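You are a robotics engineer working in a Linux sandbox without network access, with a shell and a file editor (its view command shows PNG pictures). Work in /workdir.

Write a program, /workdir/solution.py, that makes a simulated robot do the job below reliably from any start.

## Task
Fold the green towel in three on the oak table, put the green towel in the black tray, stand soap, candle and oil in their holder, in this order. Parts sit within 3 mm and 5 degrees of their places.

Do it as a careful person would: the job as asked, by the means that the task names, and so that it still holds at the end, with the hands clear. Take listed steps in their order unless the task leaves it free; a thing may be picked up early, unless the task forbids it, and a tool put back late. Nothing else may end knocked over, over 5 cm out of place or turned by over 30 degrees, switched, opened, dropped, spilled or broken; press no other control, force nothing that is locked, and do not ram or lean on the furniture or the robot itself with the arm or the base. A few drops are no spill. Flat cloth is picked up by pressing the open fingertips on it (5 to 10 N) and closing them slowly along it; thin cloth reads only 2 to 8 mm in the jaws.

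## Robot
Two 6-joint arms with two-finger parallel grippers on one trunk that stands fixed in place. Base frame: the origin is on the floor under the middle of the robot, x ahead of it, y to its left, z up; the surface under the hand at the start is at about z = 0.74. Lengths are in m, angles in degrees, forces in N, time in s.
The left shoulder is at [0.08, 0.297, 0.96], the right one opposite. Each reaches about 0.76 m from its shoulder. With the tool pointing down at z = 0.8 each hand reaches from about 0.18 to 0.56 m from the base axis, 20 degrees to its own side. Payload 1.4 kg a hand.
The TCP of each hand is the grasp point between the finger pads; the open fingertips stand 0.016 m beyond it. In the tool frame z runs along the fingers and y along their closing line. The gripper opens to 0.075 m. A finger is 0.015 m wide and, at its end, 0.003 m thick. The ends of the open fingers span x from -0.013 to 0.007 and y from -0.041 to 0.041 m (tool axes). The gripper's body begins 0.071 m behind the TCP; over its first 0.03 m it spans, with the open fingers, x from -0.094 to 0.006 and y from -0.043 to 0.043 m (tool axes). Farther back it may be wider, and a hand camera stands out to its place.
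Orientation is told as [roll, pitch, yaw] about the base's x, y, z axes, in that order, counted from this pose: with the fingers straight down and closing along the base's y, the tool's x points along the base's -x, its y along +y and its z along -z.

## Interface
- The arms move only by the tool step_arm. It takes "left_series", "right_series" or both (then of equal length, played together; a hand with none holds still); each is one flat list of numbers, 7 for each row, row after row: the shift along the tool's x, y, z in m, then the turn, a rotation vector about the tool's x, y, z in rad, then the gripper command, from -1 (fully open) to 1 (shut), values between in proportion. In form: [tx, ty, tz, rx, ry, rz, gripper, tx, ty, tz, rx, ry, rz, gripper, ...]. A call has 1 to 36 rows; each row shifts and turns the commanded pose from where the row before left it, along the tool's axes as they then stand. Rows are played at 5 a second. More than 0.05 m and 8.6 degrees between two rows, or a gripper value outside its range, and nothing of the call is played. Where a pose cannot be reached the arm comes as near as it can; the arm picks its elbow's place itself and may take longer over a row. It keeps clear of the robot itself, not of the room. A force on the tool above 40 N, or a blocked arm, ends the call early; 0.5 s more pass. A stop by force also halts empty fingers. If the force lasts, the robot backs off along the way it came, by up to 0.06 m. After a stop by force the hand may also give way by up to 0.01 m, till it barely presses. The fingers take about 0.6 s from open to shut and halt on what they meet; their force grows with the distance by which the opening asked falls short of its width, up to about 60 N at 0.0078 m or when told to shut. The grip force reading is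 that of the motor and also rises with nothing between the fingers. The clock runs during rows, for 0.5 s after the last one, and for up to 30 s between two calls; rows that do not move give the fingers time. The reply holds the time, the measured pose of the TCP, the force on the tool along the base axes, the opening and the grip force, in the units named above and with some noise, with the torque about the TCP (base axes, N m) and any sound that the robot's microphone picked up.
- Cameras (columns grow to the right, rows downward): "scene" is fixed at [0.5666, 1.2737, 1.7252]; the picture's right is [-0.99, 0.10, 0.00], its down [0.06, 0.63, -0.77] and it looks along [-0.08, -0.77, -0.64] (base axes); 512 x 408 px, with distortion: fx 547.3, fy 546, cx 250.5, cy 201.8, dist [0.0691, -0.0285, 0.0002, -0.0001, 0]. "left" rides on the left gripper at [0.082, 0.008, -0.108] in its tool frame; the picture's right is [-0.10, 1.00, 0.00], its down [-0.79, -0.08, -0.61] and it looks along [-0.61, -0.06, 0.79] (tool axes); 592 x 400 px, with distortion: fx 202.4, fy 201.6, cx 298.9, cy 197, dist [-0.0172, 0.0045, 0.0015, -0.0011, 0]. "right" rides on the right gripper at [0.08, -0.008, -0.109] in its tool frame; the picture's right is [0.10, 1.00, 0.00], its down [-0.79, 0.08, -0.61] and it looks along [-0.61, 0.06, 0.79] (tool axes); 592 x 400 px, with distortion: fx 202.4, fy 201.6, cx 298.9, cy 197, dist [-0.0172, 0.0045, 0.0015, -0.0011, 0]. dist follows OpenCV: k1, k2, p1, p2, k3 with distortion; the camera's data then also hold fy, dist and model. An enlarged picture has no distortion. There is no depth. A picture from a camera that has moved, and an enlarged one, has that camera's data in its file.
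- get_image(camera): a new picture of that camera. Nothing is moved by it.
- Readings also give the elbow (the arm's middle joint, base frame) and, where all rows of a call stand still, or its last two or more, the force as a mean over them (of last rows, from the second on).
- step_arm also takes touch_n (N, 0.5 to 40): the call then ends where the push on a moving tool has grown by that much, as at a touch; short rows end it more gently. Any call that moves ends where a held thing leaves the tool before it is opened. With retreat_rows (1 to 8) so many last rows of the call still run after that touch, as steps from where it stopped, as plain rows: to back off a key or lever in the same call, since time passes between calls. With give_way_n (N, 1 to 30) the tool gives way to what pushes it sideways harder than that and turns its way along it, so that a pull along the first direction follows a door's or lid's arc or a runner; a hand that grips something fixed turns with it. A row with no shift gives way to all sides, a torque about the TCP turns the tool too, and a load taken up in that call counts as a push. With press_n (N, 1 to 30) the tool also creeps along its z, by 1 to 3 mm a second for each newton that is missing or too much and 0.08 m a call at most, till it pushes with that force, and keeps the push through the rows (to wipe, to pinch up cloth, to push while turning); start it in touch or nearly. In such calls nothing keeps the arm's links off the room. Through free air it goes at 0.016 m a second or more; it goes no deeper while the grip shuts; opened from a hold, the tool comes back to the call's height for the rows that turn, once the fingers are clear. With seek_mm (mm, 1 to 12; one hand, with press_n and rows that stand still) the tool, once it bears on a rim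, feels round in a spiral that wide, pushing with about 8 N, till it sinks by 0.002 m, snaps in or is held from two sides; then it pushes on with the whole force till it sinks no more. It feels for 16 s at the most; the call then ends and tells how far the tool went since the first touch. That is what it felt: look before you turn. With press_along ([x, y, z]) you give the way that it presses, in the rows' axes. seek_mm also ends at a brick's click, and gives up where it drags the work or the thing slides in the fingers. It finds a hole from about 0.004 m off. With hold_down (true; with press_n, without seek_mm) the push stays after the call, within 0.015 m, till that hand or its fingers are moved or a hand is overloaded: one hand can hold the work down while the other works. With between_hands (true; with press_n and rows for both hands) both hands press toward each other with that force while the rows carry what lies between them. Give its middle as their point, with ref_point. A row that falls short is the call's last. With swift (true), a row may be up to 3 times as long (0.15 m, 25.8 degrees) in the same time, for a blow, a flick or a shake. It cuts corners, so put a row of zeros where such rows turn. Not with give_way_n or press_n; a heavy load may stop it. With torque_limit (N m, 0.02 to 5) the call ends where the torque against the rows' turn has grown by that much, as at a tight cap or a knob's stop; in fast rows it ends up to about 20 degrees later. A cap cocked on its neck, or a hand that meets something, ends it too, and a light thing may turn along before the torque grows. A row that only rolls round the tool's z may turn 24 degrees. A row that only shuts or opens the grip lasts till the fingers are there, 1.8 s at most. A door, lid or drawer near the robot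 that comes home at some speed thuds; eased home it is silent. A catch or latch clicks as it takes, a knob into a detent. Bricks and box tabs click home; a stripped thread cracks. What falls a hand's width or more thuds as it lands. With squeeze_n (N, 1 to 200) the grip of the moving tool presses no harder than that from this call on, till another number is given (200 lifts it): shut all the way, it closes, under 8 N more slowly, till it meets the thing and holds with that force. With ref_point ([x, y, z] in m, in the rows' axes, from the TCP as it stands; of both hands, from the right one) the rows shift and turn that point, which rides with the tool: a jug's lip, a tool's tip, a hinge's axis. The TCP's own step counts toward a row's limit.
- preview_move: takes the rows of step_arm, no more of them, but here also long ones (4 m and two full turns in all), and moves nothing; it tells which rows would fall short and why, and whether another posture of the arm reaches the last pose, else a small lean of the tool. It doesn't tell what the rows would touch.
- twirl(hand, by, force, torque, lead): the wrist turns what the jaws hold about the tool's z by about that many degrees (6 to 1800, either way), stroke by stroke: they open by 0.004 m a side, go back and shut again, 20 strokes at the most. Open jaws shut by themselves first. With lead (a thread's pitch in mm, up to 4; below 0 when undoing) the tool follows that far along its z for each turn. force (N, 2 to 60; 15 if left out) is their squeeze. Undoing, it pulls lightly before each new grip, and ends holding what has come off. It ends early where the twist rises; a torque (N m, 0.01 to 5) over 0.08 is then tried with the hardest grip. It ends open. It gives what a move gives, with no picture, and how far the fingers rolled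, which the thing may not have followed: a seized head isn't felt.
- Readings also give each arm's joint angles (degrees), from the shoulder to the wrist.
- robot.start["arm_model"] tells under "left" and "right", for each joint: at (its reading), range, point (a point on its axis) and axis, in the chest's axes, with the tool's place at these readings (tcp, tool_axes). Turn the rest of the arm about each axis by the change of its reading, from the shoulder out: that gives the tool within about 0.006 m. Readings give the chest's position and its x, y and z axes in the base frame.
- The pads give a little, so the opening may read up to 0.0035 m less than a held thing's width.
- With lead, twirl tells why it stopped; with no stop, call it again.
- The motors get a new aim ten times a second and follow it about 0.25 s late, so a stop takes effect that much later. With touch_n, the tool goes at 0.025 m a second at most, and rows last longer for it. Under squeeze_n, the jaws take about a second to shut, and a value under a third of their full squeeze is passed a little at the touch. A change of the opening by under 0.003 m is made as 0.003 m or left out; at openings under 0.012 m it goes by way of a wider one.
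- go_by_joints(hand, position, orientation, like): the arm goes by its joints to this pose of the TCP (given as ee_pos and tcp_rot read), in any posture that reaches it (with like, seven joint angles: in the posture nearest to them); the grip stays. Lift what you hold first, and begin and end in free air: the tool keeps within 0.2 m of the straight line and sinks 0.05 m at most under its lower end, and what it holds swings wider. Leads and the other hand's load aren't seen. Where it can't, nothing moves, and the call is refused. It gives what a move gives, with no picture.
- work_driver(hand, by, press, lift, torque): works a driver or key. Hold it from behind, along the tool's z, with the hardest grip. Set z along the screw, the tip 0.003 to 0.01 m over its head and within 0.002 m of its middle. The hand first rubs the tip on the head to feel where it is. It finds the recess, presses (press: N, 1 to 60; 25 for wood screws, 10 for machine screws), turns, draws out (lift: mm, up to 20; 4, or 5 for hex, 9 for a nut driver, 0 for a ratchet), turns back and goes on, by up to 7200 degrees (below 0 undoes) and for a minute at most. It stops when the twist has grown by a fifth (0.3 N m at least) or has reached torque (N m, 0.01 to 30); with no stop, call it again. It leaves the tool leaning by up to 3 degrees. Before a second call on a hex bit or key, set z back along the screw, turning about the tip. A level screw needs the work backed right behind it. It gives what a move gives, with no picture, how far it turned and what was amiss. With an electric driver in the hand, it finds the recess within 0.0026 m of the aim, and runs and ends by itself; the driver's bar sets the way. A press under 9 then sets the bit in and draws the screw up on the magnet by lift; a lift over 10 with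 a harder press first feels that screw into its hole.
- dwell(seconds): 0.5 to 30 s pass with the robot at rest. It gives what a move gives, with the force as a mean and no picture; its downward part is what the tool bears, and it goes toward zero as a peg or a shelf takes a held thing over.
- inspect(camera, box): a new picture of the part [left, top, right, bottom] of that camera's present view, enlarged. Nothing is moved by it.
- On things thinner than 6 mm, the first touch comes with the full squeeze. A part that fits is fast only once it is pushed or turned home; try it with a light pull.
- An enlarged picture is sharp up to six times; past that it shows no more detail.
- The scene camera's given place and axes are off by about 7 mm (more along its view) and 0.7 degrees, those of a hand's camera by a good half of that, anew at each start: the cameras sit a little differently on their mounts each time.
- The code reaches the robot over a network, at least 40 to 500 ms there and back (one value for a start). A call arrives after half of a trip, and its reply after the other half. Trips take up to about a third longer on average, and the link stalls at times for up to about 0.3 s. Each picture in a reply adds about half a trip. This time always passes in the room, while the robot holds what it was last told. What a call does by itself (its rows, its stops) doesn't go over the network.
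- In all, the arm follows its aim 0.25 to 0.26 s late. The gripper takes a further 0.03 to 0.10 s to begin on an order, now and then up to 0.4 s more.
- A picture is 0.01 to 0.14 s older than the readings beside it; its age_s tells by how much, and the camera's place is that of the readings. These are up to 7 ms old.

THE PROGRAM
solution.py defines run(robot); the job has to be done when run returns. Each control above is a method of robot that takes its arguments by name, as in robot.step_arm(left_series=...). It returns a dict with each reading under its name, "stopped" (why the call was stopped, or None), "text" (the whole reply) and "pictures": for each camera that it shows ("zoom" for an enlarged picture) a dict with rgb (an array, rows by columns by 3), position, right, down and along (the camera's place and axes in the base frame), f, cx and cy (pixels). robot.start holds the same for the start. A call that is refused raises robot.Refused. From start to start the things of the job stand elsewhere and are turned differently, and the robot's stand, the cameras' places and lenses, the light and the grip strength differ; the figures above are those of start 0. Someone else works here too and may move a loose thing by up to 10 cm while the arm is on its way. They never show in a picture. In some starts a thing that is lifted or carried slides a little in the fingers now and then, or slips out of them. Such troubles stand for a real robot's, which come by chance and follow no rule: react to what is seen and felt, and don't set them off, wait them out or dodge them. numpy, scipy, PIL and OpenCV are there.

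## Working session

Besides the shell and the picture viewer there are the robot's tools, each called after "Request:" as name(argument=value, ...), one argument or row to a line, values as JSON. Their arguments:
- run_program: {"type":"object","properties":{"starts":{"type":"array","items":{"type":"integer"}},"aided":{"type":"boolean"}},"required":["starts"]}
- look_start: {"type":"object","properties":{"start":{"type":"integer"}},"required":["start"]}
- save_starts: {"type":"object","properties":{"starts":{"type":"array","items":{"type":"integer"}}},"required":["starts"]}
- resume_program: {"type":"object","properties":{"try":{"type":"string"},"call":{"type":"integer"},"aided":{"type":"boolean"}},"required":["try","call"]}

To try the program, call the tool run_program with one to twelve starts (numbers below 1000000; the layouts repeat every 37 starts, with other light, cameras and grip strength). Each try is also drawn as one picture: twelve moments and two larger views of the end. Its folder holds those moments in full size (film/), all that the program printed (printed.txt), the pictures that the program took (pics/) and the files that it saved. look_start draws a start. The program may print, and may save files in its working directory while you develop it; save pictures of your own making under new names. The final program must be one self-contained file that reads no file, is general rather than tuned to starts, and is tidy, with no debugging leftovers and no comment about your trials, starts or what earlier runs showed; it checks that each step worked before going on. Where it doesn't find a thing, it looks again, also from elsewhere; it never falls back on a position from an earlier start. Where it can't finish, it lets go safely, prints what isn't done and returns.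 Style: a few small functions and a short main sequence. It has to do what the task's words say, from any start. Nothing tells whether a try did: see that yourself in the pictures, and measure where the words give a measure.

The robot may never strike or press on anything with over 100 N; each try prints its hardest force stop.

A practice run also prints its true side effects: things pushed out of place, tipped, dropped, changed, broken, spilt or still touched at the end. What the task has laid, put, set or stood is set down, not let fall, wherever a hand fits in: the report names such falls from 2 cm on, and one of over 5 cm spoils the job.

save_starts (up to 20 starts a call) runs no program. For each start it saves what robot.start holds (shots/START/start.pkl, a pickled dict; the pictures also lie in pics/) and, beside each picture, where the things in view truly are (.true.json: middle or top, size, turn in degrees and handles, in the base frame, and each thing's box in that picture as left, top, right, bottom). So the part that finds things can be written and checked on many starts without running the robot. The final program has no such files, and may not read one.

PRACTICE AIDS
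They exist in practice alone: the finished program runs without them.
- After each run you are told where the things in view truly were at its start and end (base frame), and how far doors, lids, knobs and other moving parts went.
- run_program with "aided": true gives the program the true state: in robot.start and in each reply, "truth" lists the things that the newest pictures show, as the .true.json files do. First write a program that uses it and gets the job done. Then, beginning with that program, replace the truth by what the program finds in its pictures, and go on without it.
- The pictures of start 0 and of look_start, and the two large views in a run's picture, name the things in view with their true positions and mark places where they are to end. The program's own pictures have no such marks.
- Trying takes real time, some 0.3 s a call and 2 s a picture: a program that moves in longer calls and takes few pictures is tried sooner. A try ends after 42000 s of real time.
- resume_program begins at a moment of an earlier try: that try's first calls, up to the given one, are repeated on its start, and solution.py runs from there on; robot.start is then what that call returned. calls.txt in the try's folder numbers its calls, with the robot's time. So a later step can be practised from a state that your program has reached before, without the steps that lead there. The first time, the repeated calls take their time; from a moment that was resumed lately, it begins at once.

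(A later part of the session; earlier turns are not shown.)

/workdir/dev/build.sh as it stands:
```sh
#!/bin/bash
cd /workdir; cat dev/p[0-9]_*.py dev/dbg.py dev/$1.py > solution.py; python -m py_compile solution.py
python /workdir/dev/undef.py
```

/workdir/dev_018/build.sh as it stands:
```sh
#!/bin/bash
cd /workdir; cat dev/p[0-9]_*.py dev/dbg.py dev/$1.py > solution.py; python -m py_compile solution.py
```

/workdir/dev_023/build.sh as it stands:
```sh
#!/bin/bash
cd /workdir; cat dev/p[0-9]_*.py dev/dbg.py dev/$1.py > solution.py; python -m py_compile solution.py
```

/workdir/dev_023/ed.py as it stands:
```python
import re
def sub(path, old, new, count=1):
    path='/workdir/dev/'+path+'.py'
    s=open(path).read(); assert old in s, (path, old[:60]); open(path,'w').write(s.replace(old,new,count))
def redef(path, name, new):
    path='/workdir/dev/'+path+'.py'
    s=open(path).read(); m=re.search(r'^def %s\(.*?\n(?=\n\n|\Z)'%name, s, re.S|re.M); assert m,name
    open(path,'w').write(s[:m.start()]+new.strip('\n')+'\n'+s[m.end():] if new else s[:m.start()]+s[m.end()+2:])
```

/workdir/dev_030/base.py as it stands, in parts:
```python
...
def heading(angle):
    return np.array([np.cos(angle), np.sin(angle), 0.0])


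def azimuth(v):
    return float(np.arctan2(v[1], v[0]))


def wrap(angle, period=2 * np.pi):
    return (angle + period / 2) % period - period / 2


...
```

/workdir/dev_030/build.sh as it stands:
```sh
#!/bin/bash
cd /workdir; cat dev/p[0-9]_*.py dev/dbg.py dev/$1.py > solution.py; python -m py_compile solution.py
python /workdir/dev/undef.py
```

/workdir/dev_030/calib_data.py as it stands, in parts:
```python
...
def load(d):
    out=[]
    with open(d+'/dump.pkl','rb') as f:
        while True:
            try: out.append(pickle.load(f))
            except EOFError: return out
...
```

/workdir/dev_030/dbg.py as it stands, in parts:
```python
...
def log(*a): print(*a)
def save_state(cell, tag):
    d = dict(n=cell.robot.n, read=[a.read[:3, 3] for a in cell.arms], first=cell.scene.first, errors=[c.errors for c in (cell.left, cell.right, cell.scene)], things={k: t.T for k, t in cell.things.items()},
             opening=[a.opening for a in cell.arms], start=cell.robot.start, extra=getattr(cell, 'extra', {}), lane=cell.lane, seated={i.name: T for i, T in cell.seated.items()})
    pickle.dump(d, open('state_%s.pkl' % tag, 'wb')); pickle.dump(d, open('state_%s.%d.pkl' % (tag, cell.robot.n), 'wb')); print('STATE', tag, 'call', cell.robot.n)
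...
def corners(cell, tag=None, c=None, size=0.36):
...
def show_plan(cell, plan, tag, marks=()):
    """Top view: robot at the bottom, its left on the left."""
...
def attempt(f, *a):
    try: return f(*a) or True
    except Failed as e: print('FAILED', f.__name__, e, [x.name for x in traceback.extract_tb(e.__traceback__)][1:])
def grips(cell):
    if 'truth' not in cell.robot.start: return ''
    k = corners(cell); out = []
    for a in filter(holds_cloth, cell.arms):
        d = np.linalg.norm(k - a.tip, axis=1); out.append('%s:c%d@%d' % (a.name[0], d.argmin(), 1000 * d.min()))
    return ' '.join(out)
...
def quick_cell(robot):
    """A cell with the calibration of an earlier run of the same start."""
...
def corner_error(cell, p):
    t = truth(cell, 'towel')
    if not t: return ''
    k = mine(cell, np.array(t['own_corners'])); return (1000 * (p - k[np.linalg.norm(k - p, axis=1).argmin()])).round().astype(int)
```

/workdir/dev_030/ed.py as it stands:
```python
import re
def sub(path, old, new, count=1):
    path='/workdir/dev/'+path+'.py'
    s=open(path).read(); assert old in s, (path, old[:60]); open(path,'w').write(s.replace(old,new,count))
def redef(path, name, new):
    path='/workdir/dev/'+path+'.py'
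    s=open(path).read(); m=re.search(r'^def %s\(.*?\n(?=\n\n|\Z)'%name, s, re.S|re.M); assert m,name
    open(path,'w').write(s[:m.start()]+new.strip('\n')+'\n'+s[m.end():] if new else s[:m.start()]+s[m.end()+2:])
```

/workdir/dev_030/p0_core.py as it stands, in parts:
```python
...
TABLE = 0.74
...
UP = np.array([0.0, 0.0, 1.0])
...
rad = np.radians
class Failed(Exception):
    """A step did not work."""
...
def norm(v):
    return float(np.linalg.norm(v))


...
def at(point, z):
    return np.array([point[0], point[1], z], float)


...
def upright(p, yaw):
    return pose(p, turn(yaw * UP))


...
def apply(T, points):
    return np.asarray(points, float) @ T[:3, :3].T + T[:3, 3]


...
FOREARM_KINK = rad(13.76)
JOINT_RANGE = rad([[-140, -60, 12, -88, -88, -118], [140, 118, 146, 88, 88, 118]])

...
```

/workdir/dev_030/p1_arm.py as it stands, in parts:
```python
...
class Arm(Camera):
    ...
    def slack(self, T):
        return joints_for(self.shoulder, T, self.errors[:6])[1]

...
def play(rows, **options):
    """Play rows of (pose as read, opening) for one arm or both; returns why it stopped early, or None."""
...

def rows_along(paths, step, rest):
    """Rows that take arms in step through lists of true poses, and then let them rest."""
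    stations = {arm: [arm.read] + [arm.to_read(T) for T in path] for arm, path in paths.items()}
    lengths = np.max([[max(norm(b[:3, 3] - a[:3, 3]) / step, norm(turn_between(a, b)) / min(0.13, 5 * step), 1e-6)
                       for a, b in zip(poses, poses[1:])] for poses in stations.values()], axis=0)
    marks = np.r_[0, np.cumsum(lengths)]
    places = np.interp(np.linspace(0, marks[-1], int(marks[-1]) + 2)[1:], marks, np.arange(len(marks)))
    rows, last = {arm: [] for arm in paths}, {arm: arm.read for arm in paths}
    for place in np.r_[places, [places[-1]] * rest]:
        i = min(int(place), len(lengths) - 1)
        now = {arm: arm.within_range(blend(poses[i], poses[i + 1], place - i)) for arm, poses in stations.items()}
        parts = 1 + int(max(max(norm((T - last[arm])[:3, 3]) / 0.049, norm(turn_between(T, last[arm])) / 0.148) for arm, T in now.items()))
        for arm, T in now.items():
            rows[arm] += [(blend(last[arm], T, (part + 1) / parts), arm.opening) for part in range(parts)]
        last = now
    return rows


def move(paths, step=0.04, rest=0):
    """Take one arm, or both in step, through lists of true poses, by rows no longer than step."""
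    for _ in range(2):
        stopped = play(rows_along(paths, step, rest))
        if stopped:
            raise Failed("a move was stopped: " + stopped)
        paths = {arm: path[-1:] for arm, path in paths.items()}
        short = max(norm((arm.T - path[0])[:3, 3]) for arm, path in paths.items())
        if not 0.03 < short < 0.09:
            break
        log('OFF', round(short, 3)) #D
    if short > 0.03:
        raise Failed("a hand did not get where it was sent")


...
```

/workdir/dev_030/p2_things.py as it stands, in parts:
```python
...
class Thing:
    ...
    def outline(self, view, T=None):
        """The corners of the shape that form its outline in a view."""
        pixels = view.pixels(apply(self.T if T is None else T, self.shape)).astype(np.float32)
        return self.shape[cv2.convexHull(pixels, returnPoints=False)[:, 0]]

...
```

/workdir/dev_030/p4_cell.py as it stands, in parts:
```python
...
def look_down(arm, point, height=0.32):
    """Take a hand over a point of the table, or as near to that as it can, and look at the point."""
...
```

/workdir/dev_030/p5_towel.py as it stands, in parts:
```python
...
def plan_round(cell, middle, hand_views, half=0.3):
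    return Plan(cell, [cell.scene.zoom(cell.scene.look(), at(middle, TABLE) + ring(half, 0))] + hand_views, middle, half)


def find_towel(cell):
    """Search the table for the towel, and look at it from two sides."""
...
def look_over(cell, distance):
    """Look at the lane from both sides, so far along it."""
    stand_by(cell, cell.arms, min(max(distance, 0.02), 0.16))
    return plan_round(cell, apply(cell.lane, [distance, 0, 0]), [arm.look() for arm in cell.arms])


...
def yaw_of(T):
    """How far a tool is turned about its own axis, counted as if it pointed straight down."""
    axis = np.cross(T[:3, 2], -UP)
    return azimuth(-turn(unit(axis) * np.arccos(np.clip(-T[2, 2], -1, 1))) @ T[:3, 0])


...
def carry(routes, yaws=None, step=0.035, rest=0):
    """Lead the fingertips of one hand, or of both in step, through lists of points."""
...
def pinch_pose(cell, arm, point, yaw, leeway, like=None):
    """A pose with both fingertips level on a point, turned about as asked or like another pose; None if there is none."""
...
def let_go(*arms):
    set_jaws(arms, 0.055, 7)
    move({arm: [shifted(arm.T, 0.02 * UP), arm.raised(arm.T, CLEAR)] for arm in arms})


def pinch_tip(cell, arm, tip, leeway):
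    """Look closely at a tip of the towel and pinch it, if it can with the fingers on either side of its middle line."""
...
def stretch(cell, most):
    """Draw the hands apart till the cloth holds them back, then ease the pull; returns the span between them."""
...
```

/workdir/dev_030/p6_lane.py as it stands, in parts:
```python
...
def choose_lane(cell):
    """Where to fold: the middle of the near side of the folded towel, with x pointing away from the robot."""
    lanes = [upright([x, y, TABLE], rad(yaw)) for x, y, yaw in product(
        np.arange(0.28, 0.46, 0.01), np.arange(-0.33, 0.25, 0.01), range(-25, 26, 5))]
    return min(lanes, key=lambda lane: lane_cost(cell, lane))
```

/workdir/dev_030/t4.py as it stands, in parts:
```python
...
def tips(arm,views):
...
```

View /workdir/tmp/a.png

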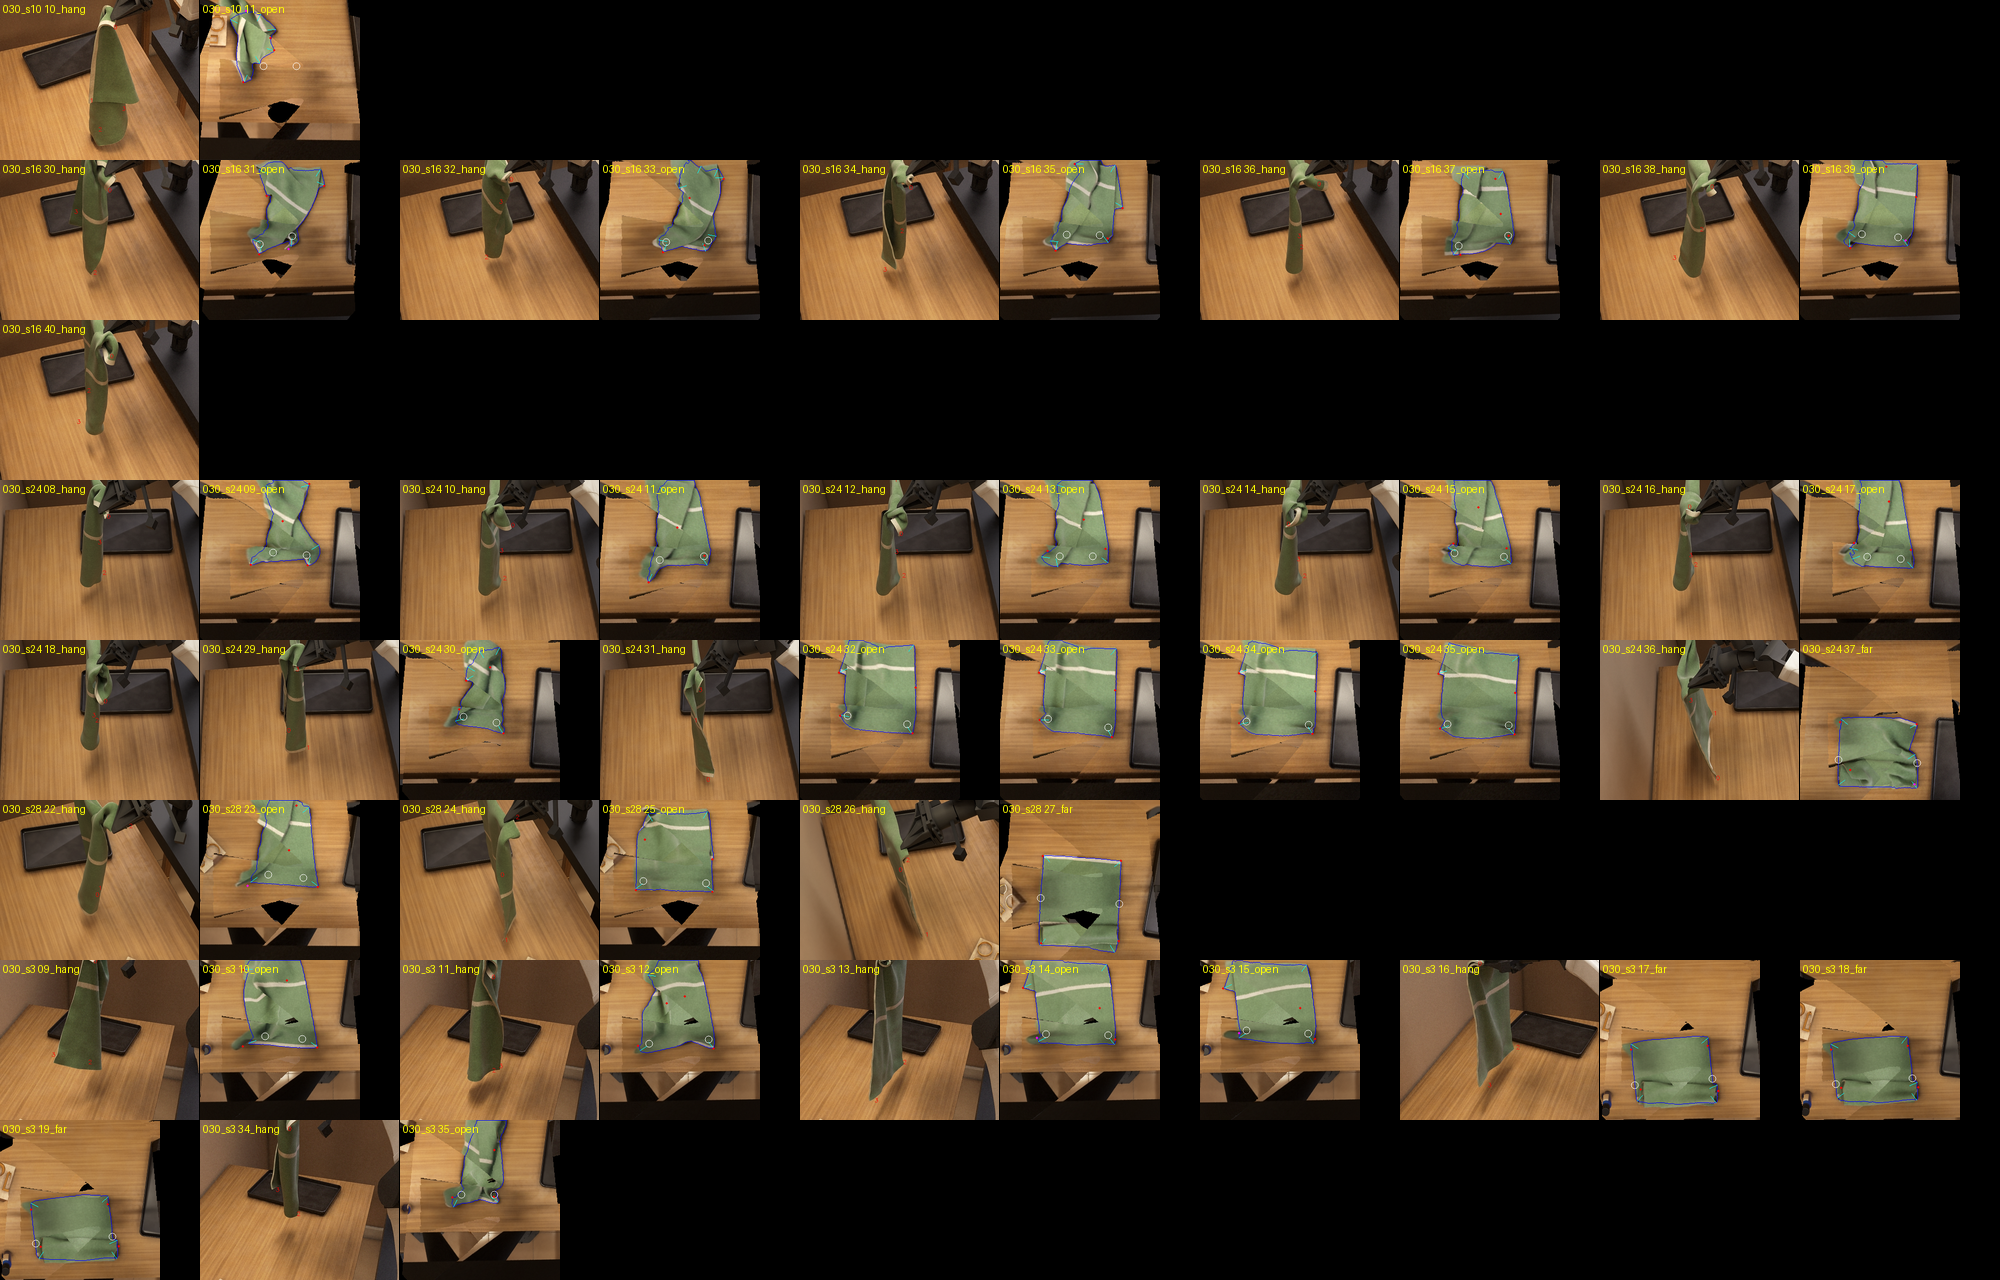

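```bash
cd /workdir; python - <<'E'
import glob
from PIL import Image, ImageDraw
fs=[]
seen=set()
for r in ('030','024','023','021','020'):
    for d in sorted(glob.glob('runs/%s_*'%r)):
        s=d.split('start')[1]
        f=sorted(glob.glob(d+'/dbg_*_heap.png'))
        if f and s not in seen: seen.add(s); fs.append(f[0])
print(len(fs))
fs=fs[:12]
W=Image.new('RGB',(4*440,3*440))
for i,f in enumerate(fs):
    im=Image.open(f).convert('RGB'); w,h=im.size; im=im.crop((w*0.1,h*0.1,w*0.9,h*0.9)).resize((440,440),Image.LANCZOS); ImageDraw.Draw(im).text((3,3),f.split('/')[1],fill=(255,255,0)); W.paste(im,(440*(i%4),440*(i//4)))
W.save('tmp/a.png')
E
ls runs/030_start16/pics | head; python - <<'E'
import json,glob
import numpy as np
np.set_printoptions(precision=0,suppress=True,linewidth=200)
for n in range(37):
    f=glob.glob('/workdir/shots/%d/pics/*scene*.true.json'%n)[0]
    d=json.load(open(f)); d=d if isinstance(d,list) else d.get('things',d)
    t=[x for x in d if x['name']=='green towel'][0]
    if n==0: print(t)
    k=np.array(t['own_corners']); c=np.array(t['centre'])
    print(n, (1000*c[:2]).round(), (1000*(k-[c[0],c[1],0.74])).round().astype(int).tolist(), t['lies_open'], t['top_z'])
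E
```

```text
16
000_left.json
000_left.png
000_right.json
000_right.png
000_scene.json
000_scene.png
002_scene.json
002_scene.png
005_right.json
005_right.png
{'name': 'green towel', 'centre': [0.533, 0.028, 0.769], 'corners': [[0.413, 0.082, 0.757], [0.448, -0.051, 0.765], [0.664, -0.047, 0.743], [0.644, 0.045, 0.743]], 'top_z': 0.815, 'own_corners': [[0.424, 0.092, 0.748], [0.53, 0.086, 0.743], [0.664, -0.047, 0.743], [0.528, 0.089, 0.75]], 'lies_open': 0.19, 'box': [177, 172, 266, 212]}
0 [533.  28.] [[-109, 64, 8], [-3, 58, 3], [131, -75, 3], [-5, 61, 10]] 0.19 0.815
1 [ 487. -124.] [[-95, 80, 8], [-4, 53, 3], [124, -99, 3], [14, 61, 2]] 0.27 0.8
2 [ 449. -256.] [[-83, 98, 9], [1, 66, 3], [100, -110, 5], [51, 64, 3]] 0.2 0.811
3 [495.   7.] [[-99, 89, 9], [-1, 61, 3], [95, -112, 17], [18, 54, 5]] 0.22 0.808
4 [ 450. -233.] [[-97, 78, 5], [-6, 60, 3], [115, -102, 3], [-4, 54, 10]] 0.18 0.815
5 [ 397. -396.] [[-62, 112, 8], [26, 39, 3], [48, -141, 7], [32, 54, 8]] 0.21 0.812
6 [605. -77.] [[-80, 99, 10], [15, 59, 3], [82, -120, 6], [1, 90, 3]] 0.19 0.812
7 [ 499. -104.] [[-110, 56, 8], [-11, 55, 3], [134, -65, 3], [-9, 66, 3]] 0.2 0.813
8 [ 514. -101.] [[-38, 120, 8], [36, 48, 3], [49, -137, 3], [75, 41, 3]] 0.19 0.825
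9 [592. -71.] [[-94, 80, 6], [-7, 59, 3], [112, -100, 4], [23, 64, 3]] 0.2 0.808
10 [ 401. -114.] [[-41, 117, 3], [25, 35, 3], [42, -144, 4], [21, 51, 3]] 0.2 0.812
11 [ 382. -141.] [[-69, 117, 8], [30, 50, 3], [63, -129, 3], [52, 45, 13]] 0.19 0.824
12 [524. -47.] [[-65, 110, 3], [19, 40, 3], [63, -132, 3], [79, 46, 4]] 0.19 0.812
13 [469. -99.] [[-116, 54, 8], [-8, 54, 3], [131, -70, 7], [10, 67, 10]] 0.22 0.807
14 [ 451. -462.] [[-50, 114, 5], [30, 43, 3], [62, -135, 3], [28, 58, 12]] 0.17 0.822
15 [486.  15.] [[-92, 77, 7], [-13, 57, 3], [118, -98, 6], [-14, 51, 8]] 0.2 0.804
16 [402. -13.] [[-111, 62, 7], [-10, 61, 2], [127, -73, 3], [-7, 64, 24]] 0.18 0.815
17 [ 509. -192.] [[-68, 114, 8], [31, 46, 3], [65, -134, 3], [32, 56, 17]] 0.17 0.824
18 [ 404. -349.] [[-119, 67, 6], [-13, 65, 3], [128, -72, 3], [24, 32, 3]] 0.2 0.811
19 [542.  24.] [[-109, 74, 4], [-7, 67, 3], [128, -73, 3], [1, 62, 21]] 0.18 0.826
20 [535. -11.] [[-112, 73, 17], [8, 49, 3], [103, -103, 3], [13, 55, 3]] 0.2 0.821
21 [503. 191.] [[-102, 74, 5], [2, 61, 3], [126, -74, 3], [38, 61, 3]] 0.19 0.822
22 [ 530. -266.] [[-106, 68, 5], [-14, 56, 3], [111, -91, 5], [-8, 57, 3]] 0.2 0.818
23 [ 461. -379.] [[-115, 54, 7], [-12, 54, 3], [124, -65, 4], [0, 47, 3]] 0.21 0.808
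24 [460.  47.] [[-115, 62, 8], [-20, 65, 3], [126, -77, 3], [-4, 66, 7]] 0.2 0.819
25 [ 556. -229.] [[-48, 118, 5], [30, 46, 3], [59, -130, 3], [45, 43, 3]] 0.18 0.826
26 [476. -23.] [[-99, 90, 9], [-1, 54, 4], [91, -121, 3], [29, 55, 3]] 0.25 0.803
27 [ 538. -196.] [[-58, 116, 11], [27, 53, 3], [65, -136, 3], [60, 54, 3]] 0.2 0.827
28 [514. -77.] [[-75, 101, 8], [16, 62, 3], [100, -111, 3], [11, 62, 21]] 0.18 0.821
29 [433. 174.] [[-93, 84, 8], [-3, 62, 3], [118, -89, 3], [27, 70, 3]] 0.18 0.827
30 [492. -33.] [[-104, 66, 11], [-6, 62, 3], [128, -76, 3], [-6, 70, 3]] 0.18 0.813
31 [412.   5.] [[-108, 74, 6], [-10, 61, 3], [133, -83, 3], [-1, 62, 3]] 0.18 0.817
32 [469.  17.] [[-114, 63, 7], [-8, 58, 3], [118, -87, 8], [-31, 68, 5]] 0.2 0.814
33 [ 565. -186.] [[-106, 77, 11], [8, 53, 3], [104, -102, 3], [29, 52, 3]] 0.19 0.816
34 [ 496. -226.] [[-115, 58, 9], [-7, 55, 3], [108, -81, 10], [4, 56, 9]] 0.21 0.805
35 [ 516. -133.] [[-99, 74, 3], [-7, 53, 3], [108, -100, 4], [8, 44, 4]] 0.22 0.804
36 [540.   5.] [[-69, 106, 6], [7, 63, 3], [68, -129, 4], [34, 43, 3]] 0.19 0.811
```

View /workdir/tmp/a.png

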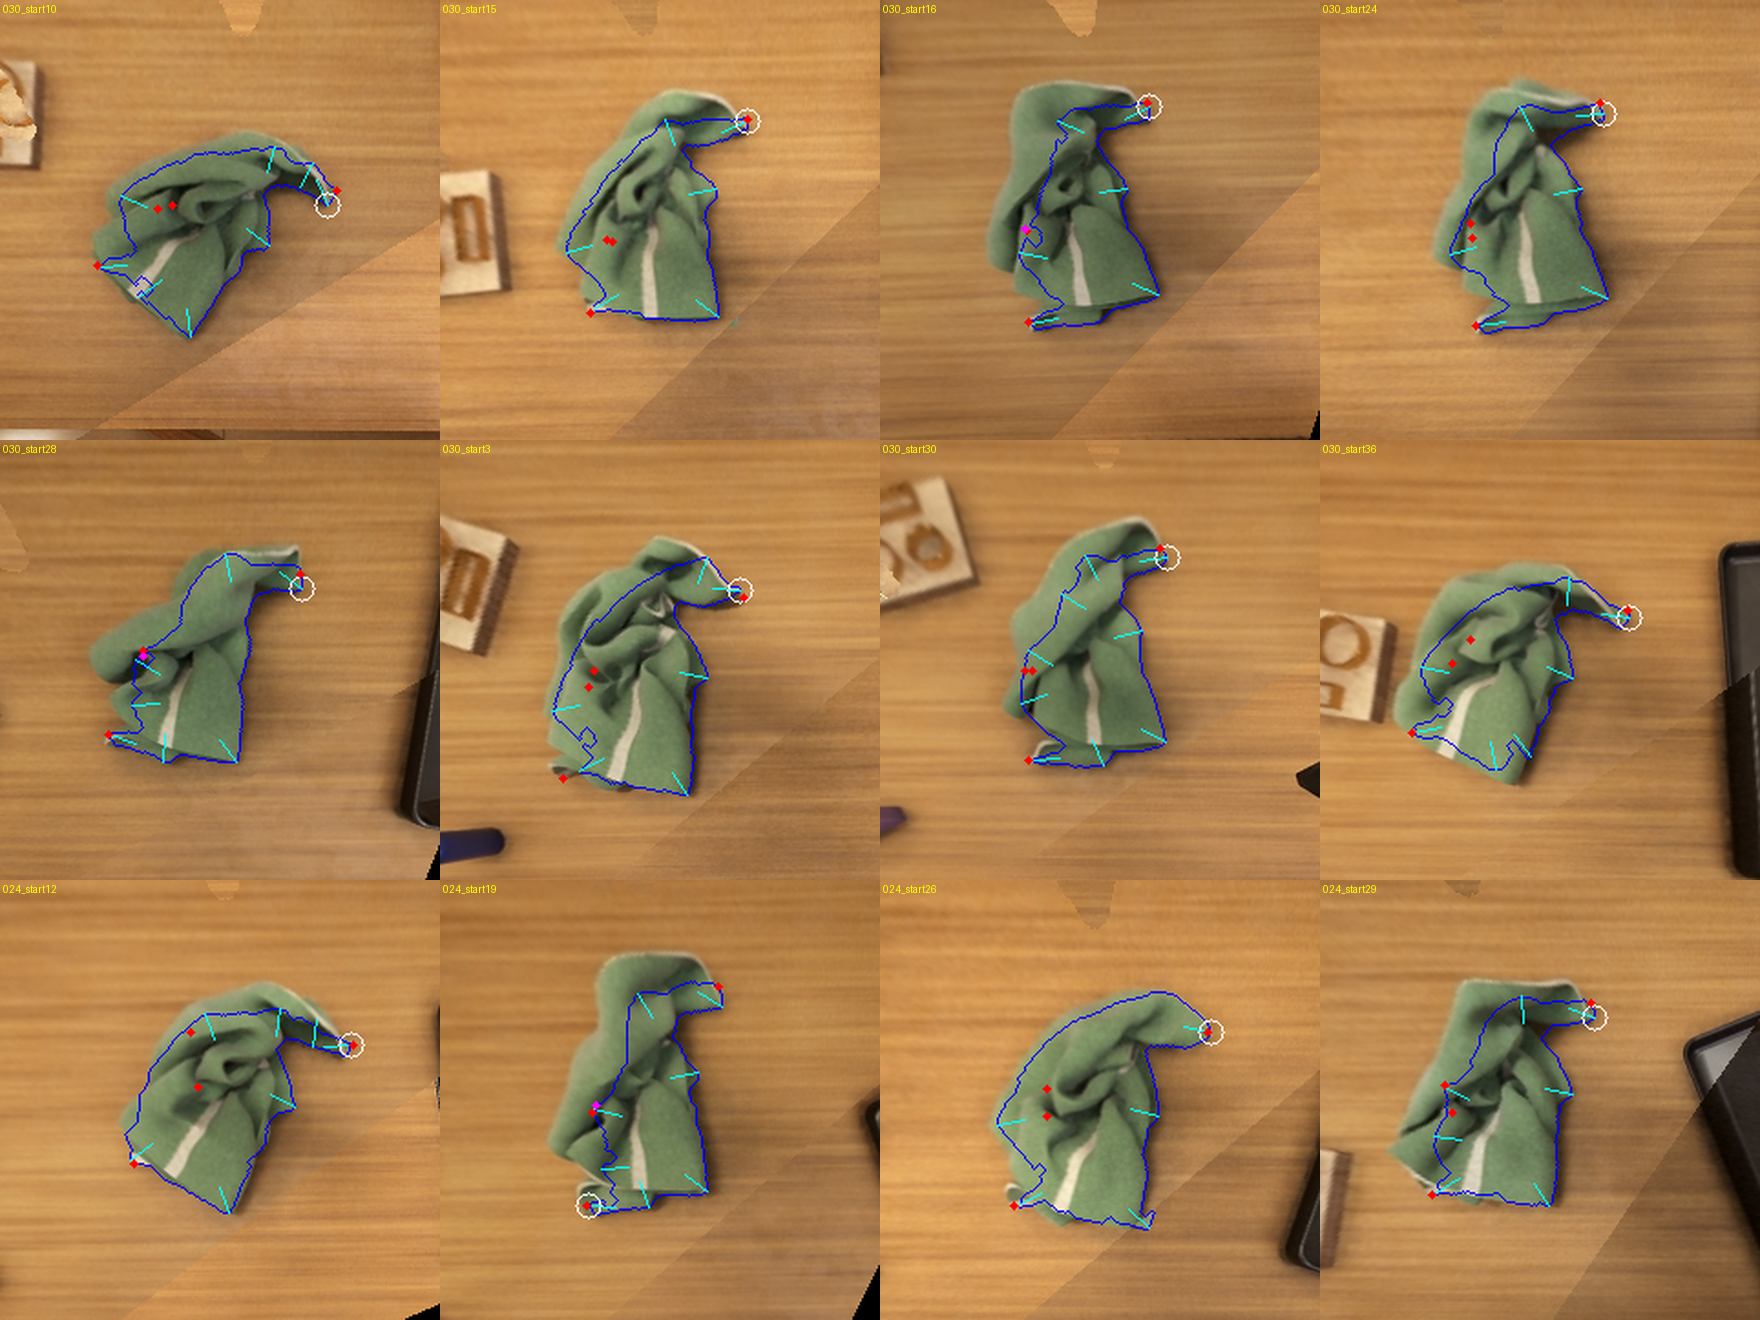

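```bash
which gcc g++ cc clang tcc rustc go java node as ld; nproc; free -g | head -2; python --version; python -m pip list 2>/dev/null | head -50; lscpu | grep -E 'Model name|Flags' | cut -c1-900
```

```text
2
               total        used        free      shared  buff/cache   available
Mem:               3           0           3           0           0           3
Python 3.13.15which: no gcc in (/usr/local/sbin:/usr/local/bin:/usr/sbin:/usr/bin:/sbin:/bin)
which: no g++ in (/usr/local/sbin:/usr/local/bin:/usr/sbin:/usr/bin:/sbin:/bin)
which: no cc in (/usr/local/sbin:/usr/local/bin:/usr/sbin:/usr/bin:/sbin:/bin)
which: no clang in (/usr/local/sbin:/usr/local/bin:/usr/sbin:/usr/bin:/sbin:/bin)
which: no tcc in (/usr/local/sbin:/usr/local/bin:/usr/sbin:/usr/bin:/sbin:/bin)
which: no rustc in (/usr/local/sbin:/usr/local/bin:/usr/sbin:/usr/bin:/sbin:/bin)
which: no go in (/usr/local/sbin:/usr/local/bin:/usr/sbin:/usr/bin:/sbin:/bin)
which: no java in (/usr/local/sbin:/usr/local/bin:/usr/sbin:/usr/bin:/sbin:/bin)
which: no node in (/usr/local/sbin:/usr/local/bin:/usr/sbin:/usr/bin:/sbin:/bin)
which: no as in (/usr/local/sbin:/usr/local/bin:/usr/sbin:/usr/bin:/sbin:/bin)
which: no ld in (/usr/local/sbin:/usr/local/bin:/usr/sbin:/usr/bin:/sbin:/bin)
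bash: lscpu: command not found
```

```bash
cd /workdir; sed -n '18,34p' runs/030_start36/log.txt | cut -c1-230; grep -n -A3 -B3 '^ *24' runs/030_start36/calls.txt | cut -c1-300 | head -20; tail -3 runs/030_start16/log.txt | cut -c1-200; grep -n '#7[0-9] ' runs/030_start24/log.txt | cut -c1-60 | head -3; cat runs/030_start36/printed.txt | tail -20 | cut -c1-400
```

```text
  #23 t=57/113 L23 [0.398 0.384 0.983] w75.0 F[2 1 1]   
  #24 t=61/128 R16 [0.429 0.025 0.787] w4.8 F[-3 -2  3]  stopped in row 16 (right hand): the arm was blocked; the commanded pose is now the measured one ['stops so far: 1']
  #25 t=68/148 L4 [0.397 0.384 0.983] w75.0 F[0 0 0] R4 [0.427 0.026 0.786] w74.5 F[3 4 3]   ['stops so far: 1']
FAILED a move was stopped: stopped in row 16 (right hand): the arm was blocked; the commanded pose is now the measured one ['do_towel', 'put_down', 'carry', 'move']
  #28 t=70/154 L4 [0.397 0.384 0.983] w75.0 F[0 0 0] R4 [0.427 0.026 0.786] w74.5 F[1 3 3] {'squeeze_n': 200}  ['stops so far: 1']
  #29 t=71/157 L27 [0.397 0.384 0.983] w75.0 F[0 0 0] R27 [0.427 0.026 0.786] w74.5 F[3 4 2]   ['right hand out of reach, approached as far as the arm can: row 1 (row 1: joint 3, 4 at its end (1 is at the shoulder); short by 0.045
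  #30 t=72/161 L4 [0.397 0.384 0.983] w75.0 F[ 0 -1  1] R4 [0.427 0.026 0.786] w74.5 F[3 4 3]   ['stops so far: 1']
FAILED a hand did not get where it was sent ['do_towel', 'fold_towel', 'spread_out', 'take_short_edge', 'lift_heap', 'find_towel', 'park', 'travel', 'move']
  #33 t=74/167 L4 [0.397 0.384 0.983] w75.0 F[-1 -1  0] R4 [0.427 0.026 0.786] w74.5 F[3 4 3] {'squeeze_n': 200}  ['stops so far: 1']
FAILED persist it failed too often ['persist']
  #34 t=75/170 L27 [0.397 0.384 0.983] w75.0 F[0 1 0] R27 [0.427 0.026 0.786] w74.5 F[2 2 3]   ['right hand out of reach, approached as far as the arm can: row 1 (row 1: joint 3, 4 at its end (1 is at the shoulder); short by 0.045
Traceback (most recent call last):
  File "solution.py", line 2032, in run
    try: experiment(Spy(robot))
         ~~~~~~~~~~^^^^^^^^^^^^
  File "solution.py", line 2148, in experiment
    park(*cell.arms)
21-21 50.1 s step_arm
22-22 51.5 s step_arm
23-23 56.8 s step_arm
24:24 61.2 s step_arm
25-25 68.0 s step_arm
26-26 68.2 s get_image
27-27 68.4 s inspect
  #404 t=782/3184 L4 [0.336 0.024 0.888] w74.9 F[-2  1 -1] R4 [ 0.333 -0.15   0.886] w74.9 F[ 0  0 -1] {'squeeze_n': 200}  
FAILED persist it failed too often ['persist']
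  #405 t=788/3189 L26 [0.027 0.543 1.029] w74.9 F[-1  0 -1] R26 [ 0.016 -0.52   1.029] w74.9 F[ 1 -1  1]   
54:  #70 t=142/434 L3 [0.358 0.066 0.888] w55.0 F[ 1 -1 -2] 
56:  #71 t=144/435 L6 [0.352 0.133 0.919] w55.0 F[ 0 -1 -1] 
58:  #77 t=147/440 L7 [ 0.386 -0.012  0.808] w46.0 F[ 4 -1  
EXC
```

View /workdir/runs/030_start36/film.png

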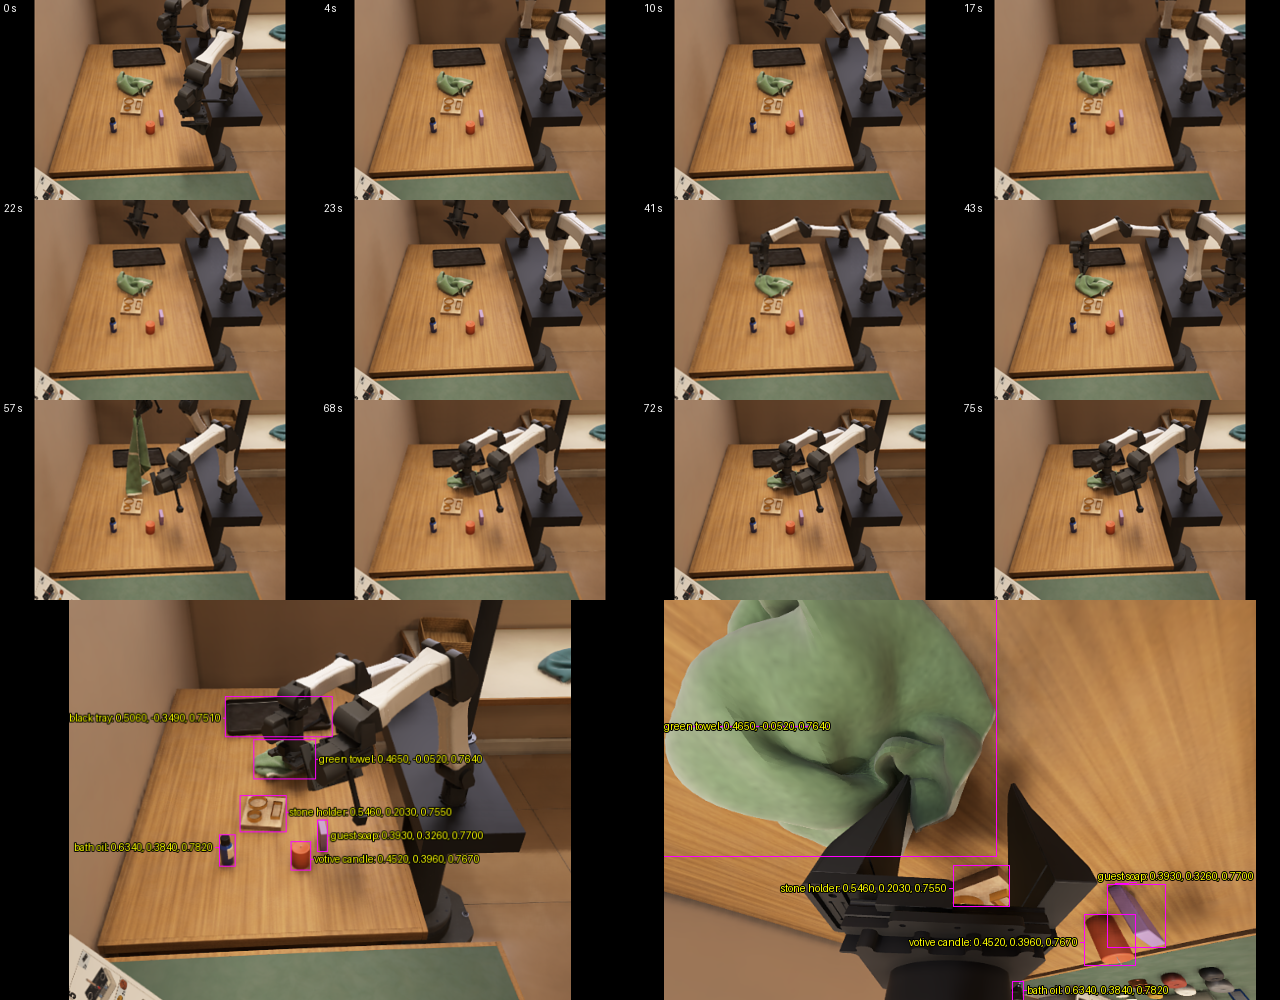

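```bash
cd /workdir; sed -n '1,19p' runs/030_start36/log.txt | cut -c1-700; sed -n 23p runs/030_start36/log.txt | cut -c1-900; grep -B8 'STOP\|blocked' runs/030_start15/log.txt | cut -c1-500 | head -20; grep -h 'out of reach\|short by' runs/030_start{10,28,30}/log.txt | cut -c1-520
```

```text
START 36
STATE cal call 0
  #1 t=4/4 L17 [0.017 0.536 1.026] w75.0 F[-1  2  2] R17 [ 0.022 -0.553  1.033] w75.0 F[ 1  1 -1]   
  #3 t=9/11 R20 [ 0.481 -0.119  1.023] w75.0 F[-6 -2 -3]   
LANE [ 0.33 -0.06] 0
STATE clear call 6
  #7 t=17/22 R19 [ 0.024 -0.551  1.03 ] w75.0 F[ 0 -4  2]   
  #9 t=22/28 R20 [ 0.49  -0.125  1.027] w75.0 F[-8 -2 -4]   
  #13 t=28/35 R19 [ 0.023 -0.549  1.034] w75.0 F[-1 -2  2]   
  #14 t=34/42 R27 [ 0.607 -0.089  0.831] w45.9 F[-8 -2 -1]   
  #16 t=36/46 R5 [ 0.605 -0.087  0.775] w45.9 F[-10  -2   1]   
  #17 t=41/63 R16 [ 0.613 -0.079  0.763] w6.7 F[ 3 -1  9] {'press_n': 7, 'press_along': [-0.34512995591263246, 0.004080317782834577, 0.9385460375168261]}  
  #18 t=43/69 R5 [ 0.61  -0.079  0.771] w4.8 F[1 0 1]   
PINCH r 0 4.8 tilt 20 twist -15 r:c2@39
  #20 t=49/91 R36 [0.498 0.01  1.197] w4.5 F[ 0  0 -3]   ["right hand out of reach, approached as far as the arm can: row 26 (row 26: the arm can't take that pose from this posture; short by 0.024 m and 3.0 degrees)"]
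  #21 t=50/94 R2 [0.499 0.01  1.2  ] w4.5 F[ 1  0 -3]   
  #22 t=52/98 L4 [0.017 0.536 1.026] w75.0 F[-1  2  0]   
  #23 t=57/113 L23 [0.398 0.384 0.983] w75.0 F[2 1 1]   
  #24 t=61/128 R16 [0.429 0.025 0.787] w4.8 F[-3 -2  3]  stopped in row 16 (right hand): the arm was blocked; the commanded pose is now the measured one ['stops so far: 1']
  #29 t=71/157 L27 [0.397 0.384 0.983] w75.0 F[0 0 0] R27 [0.427 0.026 0.786] w74.5 F[3 4 2]   ['right hand out of reach, approached as far as the arm can: row 1 (row 1: joint 3, 4 at its end (1 is at the shoulder); short by 0.045 m and 3.0 degrees)', 'stops so far: 1']
  #36 t=88/254 L2 [0.39  0.239 1.358] w4.1 F[-1 -1 -4] R2 [ 0.412 -0.238  1.363] w6.7 F[ 0  1 -2]   
  #37 t=90/258 L2 [0.39  0.249 1.356] w4.1 F[ 1 -2  3] R2 [ 0.412 -0.238  1.363] w6.7 F[ 0  0 -1]   
  #38 t=90/262 L2 [0.389 0.259 1.353] w4.1 F[ 1 -3  3] R2 [ 0.412 -0.238  1.363] w6.7 F[ 0  0 -2]   
  #39 t=92/266 L2 [0.389 0.268 1.355] w4.1 F[-1 -1 -3] R2 [ 0.412 -0.237  1.363] w6.7 F[ 0  0 -2]   
  #40 t=92/269 L2 [0.388 0.25  1.353] w4.1 F[ 0 -1  2] R2 [ 0.421 -0.264  1.362] w6.7 F[-1  0 -2]   
OFF 0.047
  #41 t=94/274 L3 [0.389 0.248 1.355] w4.1 F[1 1 0] R3 [ 0.417 -0.21   1.351] w6.7 F[0 0 0]   
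STRETCH [432 442 466 476 485 494] 446 l:c0@24 r:c2@38
  #43 t=97/290 L12 [0.328 0.08  1.14 ] w4.1 F[ 1 -3  0] R12 [ 0.544 -0.389  1.17 ] w6.7 F[-2  3 -3]  stopped in row 12 (right hand): the arm was blocked; the commanded pose is now the measured one ['stops so far: 1']
  #163 t=338/1060 L30 [ 0.478 -0.022  0.905] w2.3 F[0 1 0]   ['left hand out of reach, approached as far as the arm can: row 8 (row 8: joint 4 at its end (1 is at the shoulder); short by 0.009 m and 2.0 degrees)']
  #84 t=164/515 L30 [ 0.429 -0.04   1.262] w3.1 F[0 0 0]   ["left hand out of reach, approached as far as the arm can: row 19 (row 19: the arm can't take that pose from this posture; short by 0.013 m and 2.0 degrees)"]
  #189 t=369/1414 L20 [0.445 0.04  1.192] w2.6 F[-1  2 -1] R20 [ 0.448 -0.161  1.198] w3.4 F[-3 -2 -5]   ["left hand out of reach, approached as far as the arm can: row 14 (row 14: the arm can't take that pose from this posture; short by 0.012 m and 2.0 degrees)"]
  #215 t=372/1492 R16 [ 0.228 -0.159  0.944] w75.0 F[ 1  0 -1]   ["right hand out of reach, approached as far as the arm can: row 13 (row 13: the arm would meet the robot's body; short by 0.003 m and 6.0 degrees)"]
  #217 t=373/1496 R7 [ 0.227 -0.156  0.944] w75.0 F[1 0 1]   ["right hand out of reach, approached as far as the arm can: row 1 (row 1: the arm would meet the robot's body; short by 0.017 m and 5.0 degrees)"]
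```

```bash
cd /workdir/dev
python - <<'E'
from ed import *
sub('p0_core','[-140, -60, 12, -88','[-140, -60, 26, -88')
sub('p1_arm','def rows_along(paths, step, rest):','def rows_along(paths, step, rest):')
sub('p1_arm','[:3, 3]) / 0.049, norm','[:3, 3]) / (0.147 if step > 0.05 else 0.049), norm')
sub('p1_arm','stopped = play(rows_along(paths, step, rest))','stopped = play(rows_along(paths, step, rest), **({"swift": True} if step > 0.05 else {}))')
E
cat > x16.py <<'E'
def trailing_end(cell, near):
    plan = plan_round(cell, near, [look_down(cell.left, near, 0.25)], 0.25)
    tip = max(plan.tips, key=lambda tip: norm((tip.point - cell.right.tip)[:2]), default=None)
    show_plan(cell, plan, 'trail', [tip.point] if tip else [])
    if tip is None: raise Failed('no end')
    log('END', round(tip.bluntness, 2), corner_error(cell, tip.point))
    return tip

def rel(cell, origin):
    k = corners(cell); return (1000 * (k - origin)).round().astype(int).tolist()

def lay_variant(cell, span, yaws, name, way, step, tilt=0.0, swing=8):
    left, right = cell.arms
    frame = upright(apply(cell.lane, [0.2, 0.13, 0]), rad(swing))
    across = (span - 0.02) * (np.cos(rad(tilt)) * -frame[:3, 1] + np.sin(rad(tilt)) * UP)
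    way = apply(frame, [[u - 0.2, 0, h] for u, h in way])
    carry({left: way[:1], right: way[:1] + across}, yaws, rest=4)
    log(name, 'hang', rel(cell, left.tip)); 
    if name == 'V1': corners(cell, 'diag', way[0] + across / 2 - 0.12 * UP, 0.36)
    carry({left: way[1:], right: np.maximum(way[1:] + across, [0, -1, 0.8])}, step=step, rest=1)
    log(name, 'laid', rel(cell, at(left.tip, TABLE)), grips(cell))

def opening(cell):
    left, right = cell.arms
    plan = find_towel(cell)
    choices = [(tip.bulk + 0.2 * tip.bluntness + 0.1 * (1 + T[2, 2]) + 0.5 * tip.point[1], tip) for tip in plan.tips[:5]
               for T in [pinch_pose(cell, right, tip.point + 0.032 * tip.inward, azimuth(tip.inward), 90)] if T is not None]
    tip = min(choices, key=lambda entry: entry[0])[1]
    show_plan(cell, plan, 'heap', [tip.point])
    end = plan.outline[np.argmax(np.linalg.norm(plan.outline - tip.point, axis=1))]
    pinch_tip(cell, right, tip, 90)
    yaws = {right: yaw_of(right.T) + wrap(rad(98) - azimuth(tip.inward))}
    away = heading(np.clip(azimuth(tip.point - end), -rad(100), -rad(65)))
    carry({right: [right.tip + 0.05 * UP, at(end, TABLE + 0.2) + 0.3 * away, at(end, TABLE + 0.22) + 0.45 * away]}, yaws, step=0.025, rest=1)
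    corners(cell, 'drawn', end + 0.2 * away, 0.36)
    tip = trailing_end(cell, end + 0.06 * away)
    pinch_tip(cell, left, tip, 60)
    yaws[left] = yaw_of(left.T) + wrap(-rad(82) - azimuth(tip.inward))
    span = norm(left.tip - right.tip)
    start = apply(cell.lane, [0.02, 0.1, 0.33])
    carry({left: [left.tip + 0.1 * UP, start], right: [right.tip + 0.03 * UP, start + max(span, 0.4) * heading(-rad(85))]}, yaws, rest=2)
    span = stretch(cell, 0.53)
    ahead = ((-0.03, 0.33), (-0.04, 0.25), (0.06, 0.175), (0.15, 0.09), (0.21, 0.04))
    lay_variant(cell, span, yaws, 'V1', ahead, 0.025)
    lay_variant(cell, span, yaws, 'V2', [(0.19 - u, h) for u, h in ahead], 0.025)
    lay_variant(cell, span, yaws, 'V4', ahead, 0.025, tilt=15)
    lay_variant(cell, span, yaws, 'V3', ((-0.04, 0.29), (0.08, 0.18), (0.21, 0.06)), 0.11, swing=20)
    let_go(left, right)
    plan = look_over(cell, 0.1)
    show_plan(cell, plan, 'flaps'); log('FLAPS', rel(cell, cell.lane[:3, 3]))
    save_state(cell, 'flaps')

def experiment(robot):
    cell = quick_cell(robot); cell.lane = choose_lane(cell)
    attempt(opening, cell)
E
bash build.sh x16
```

```text
(no output)
```

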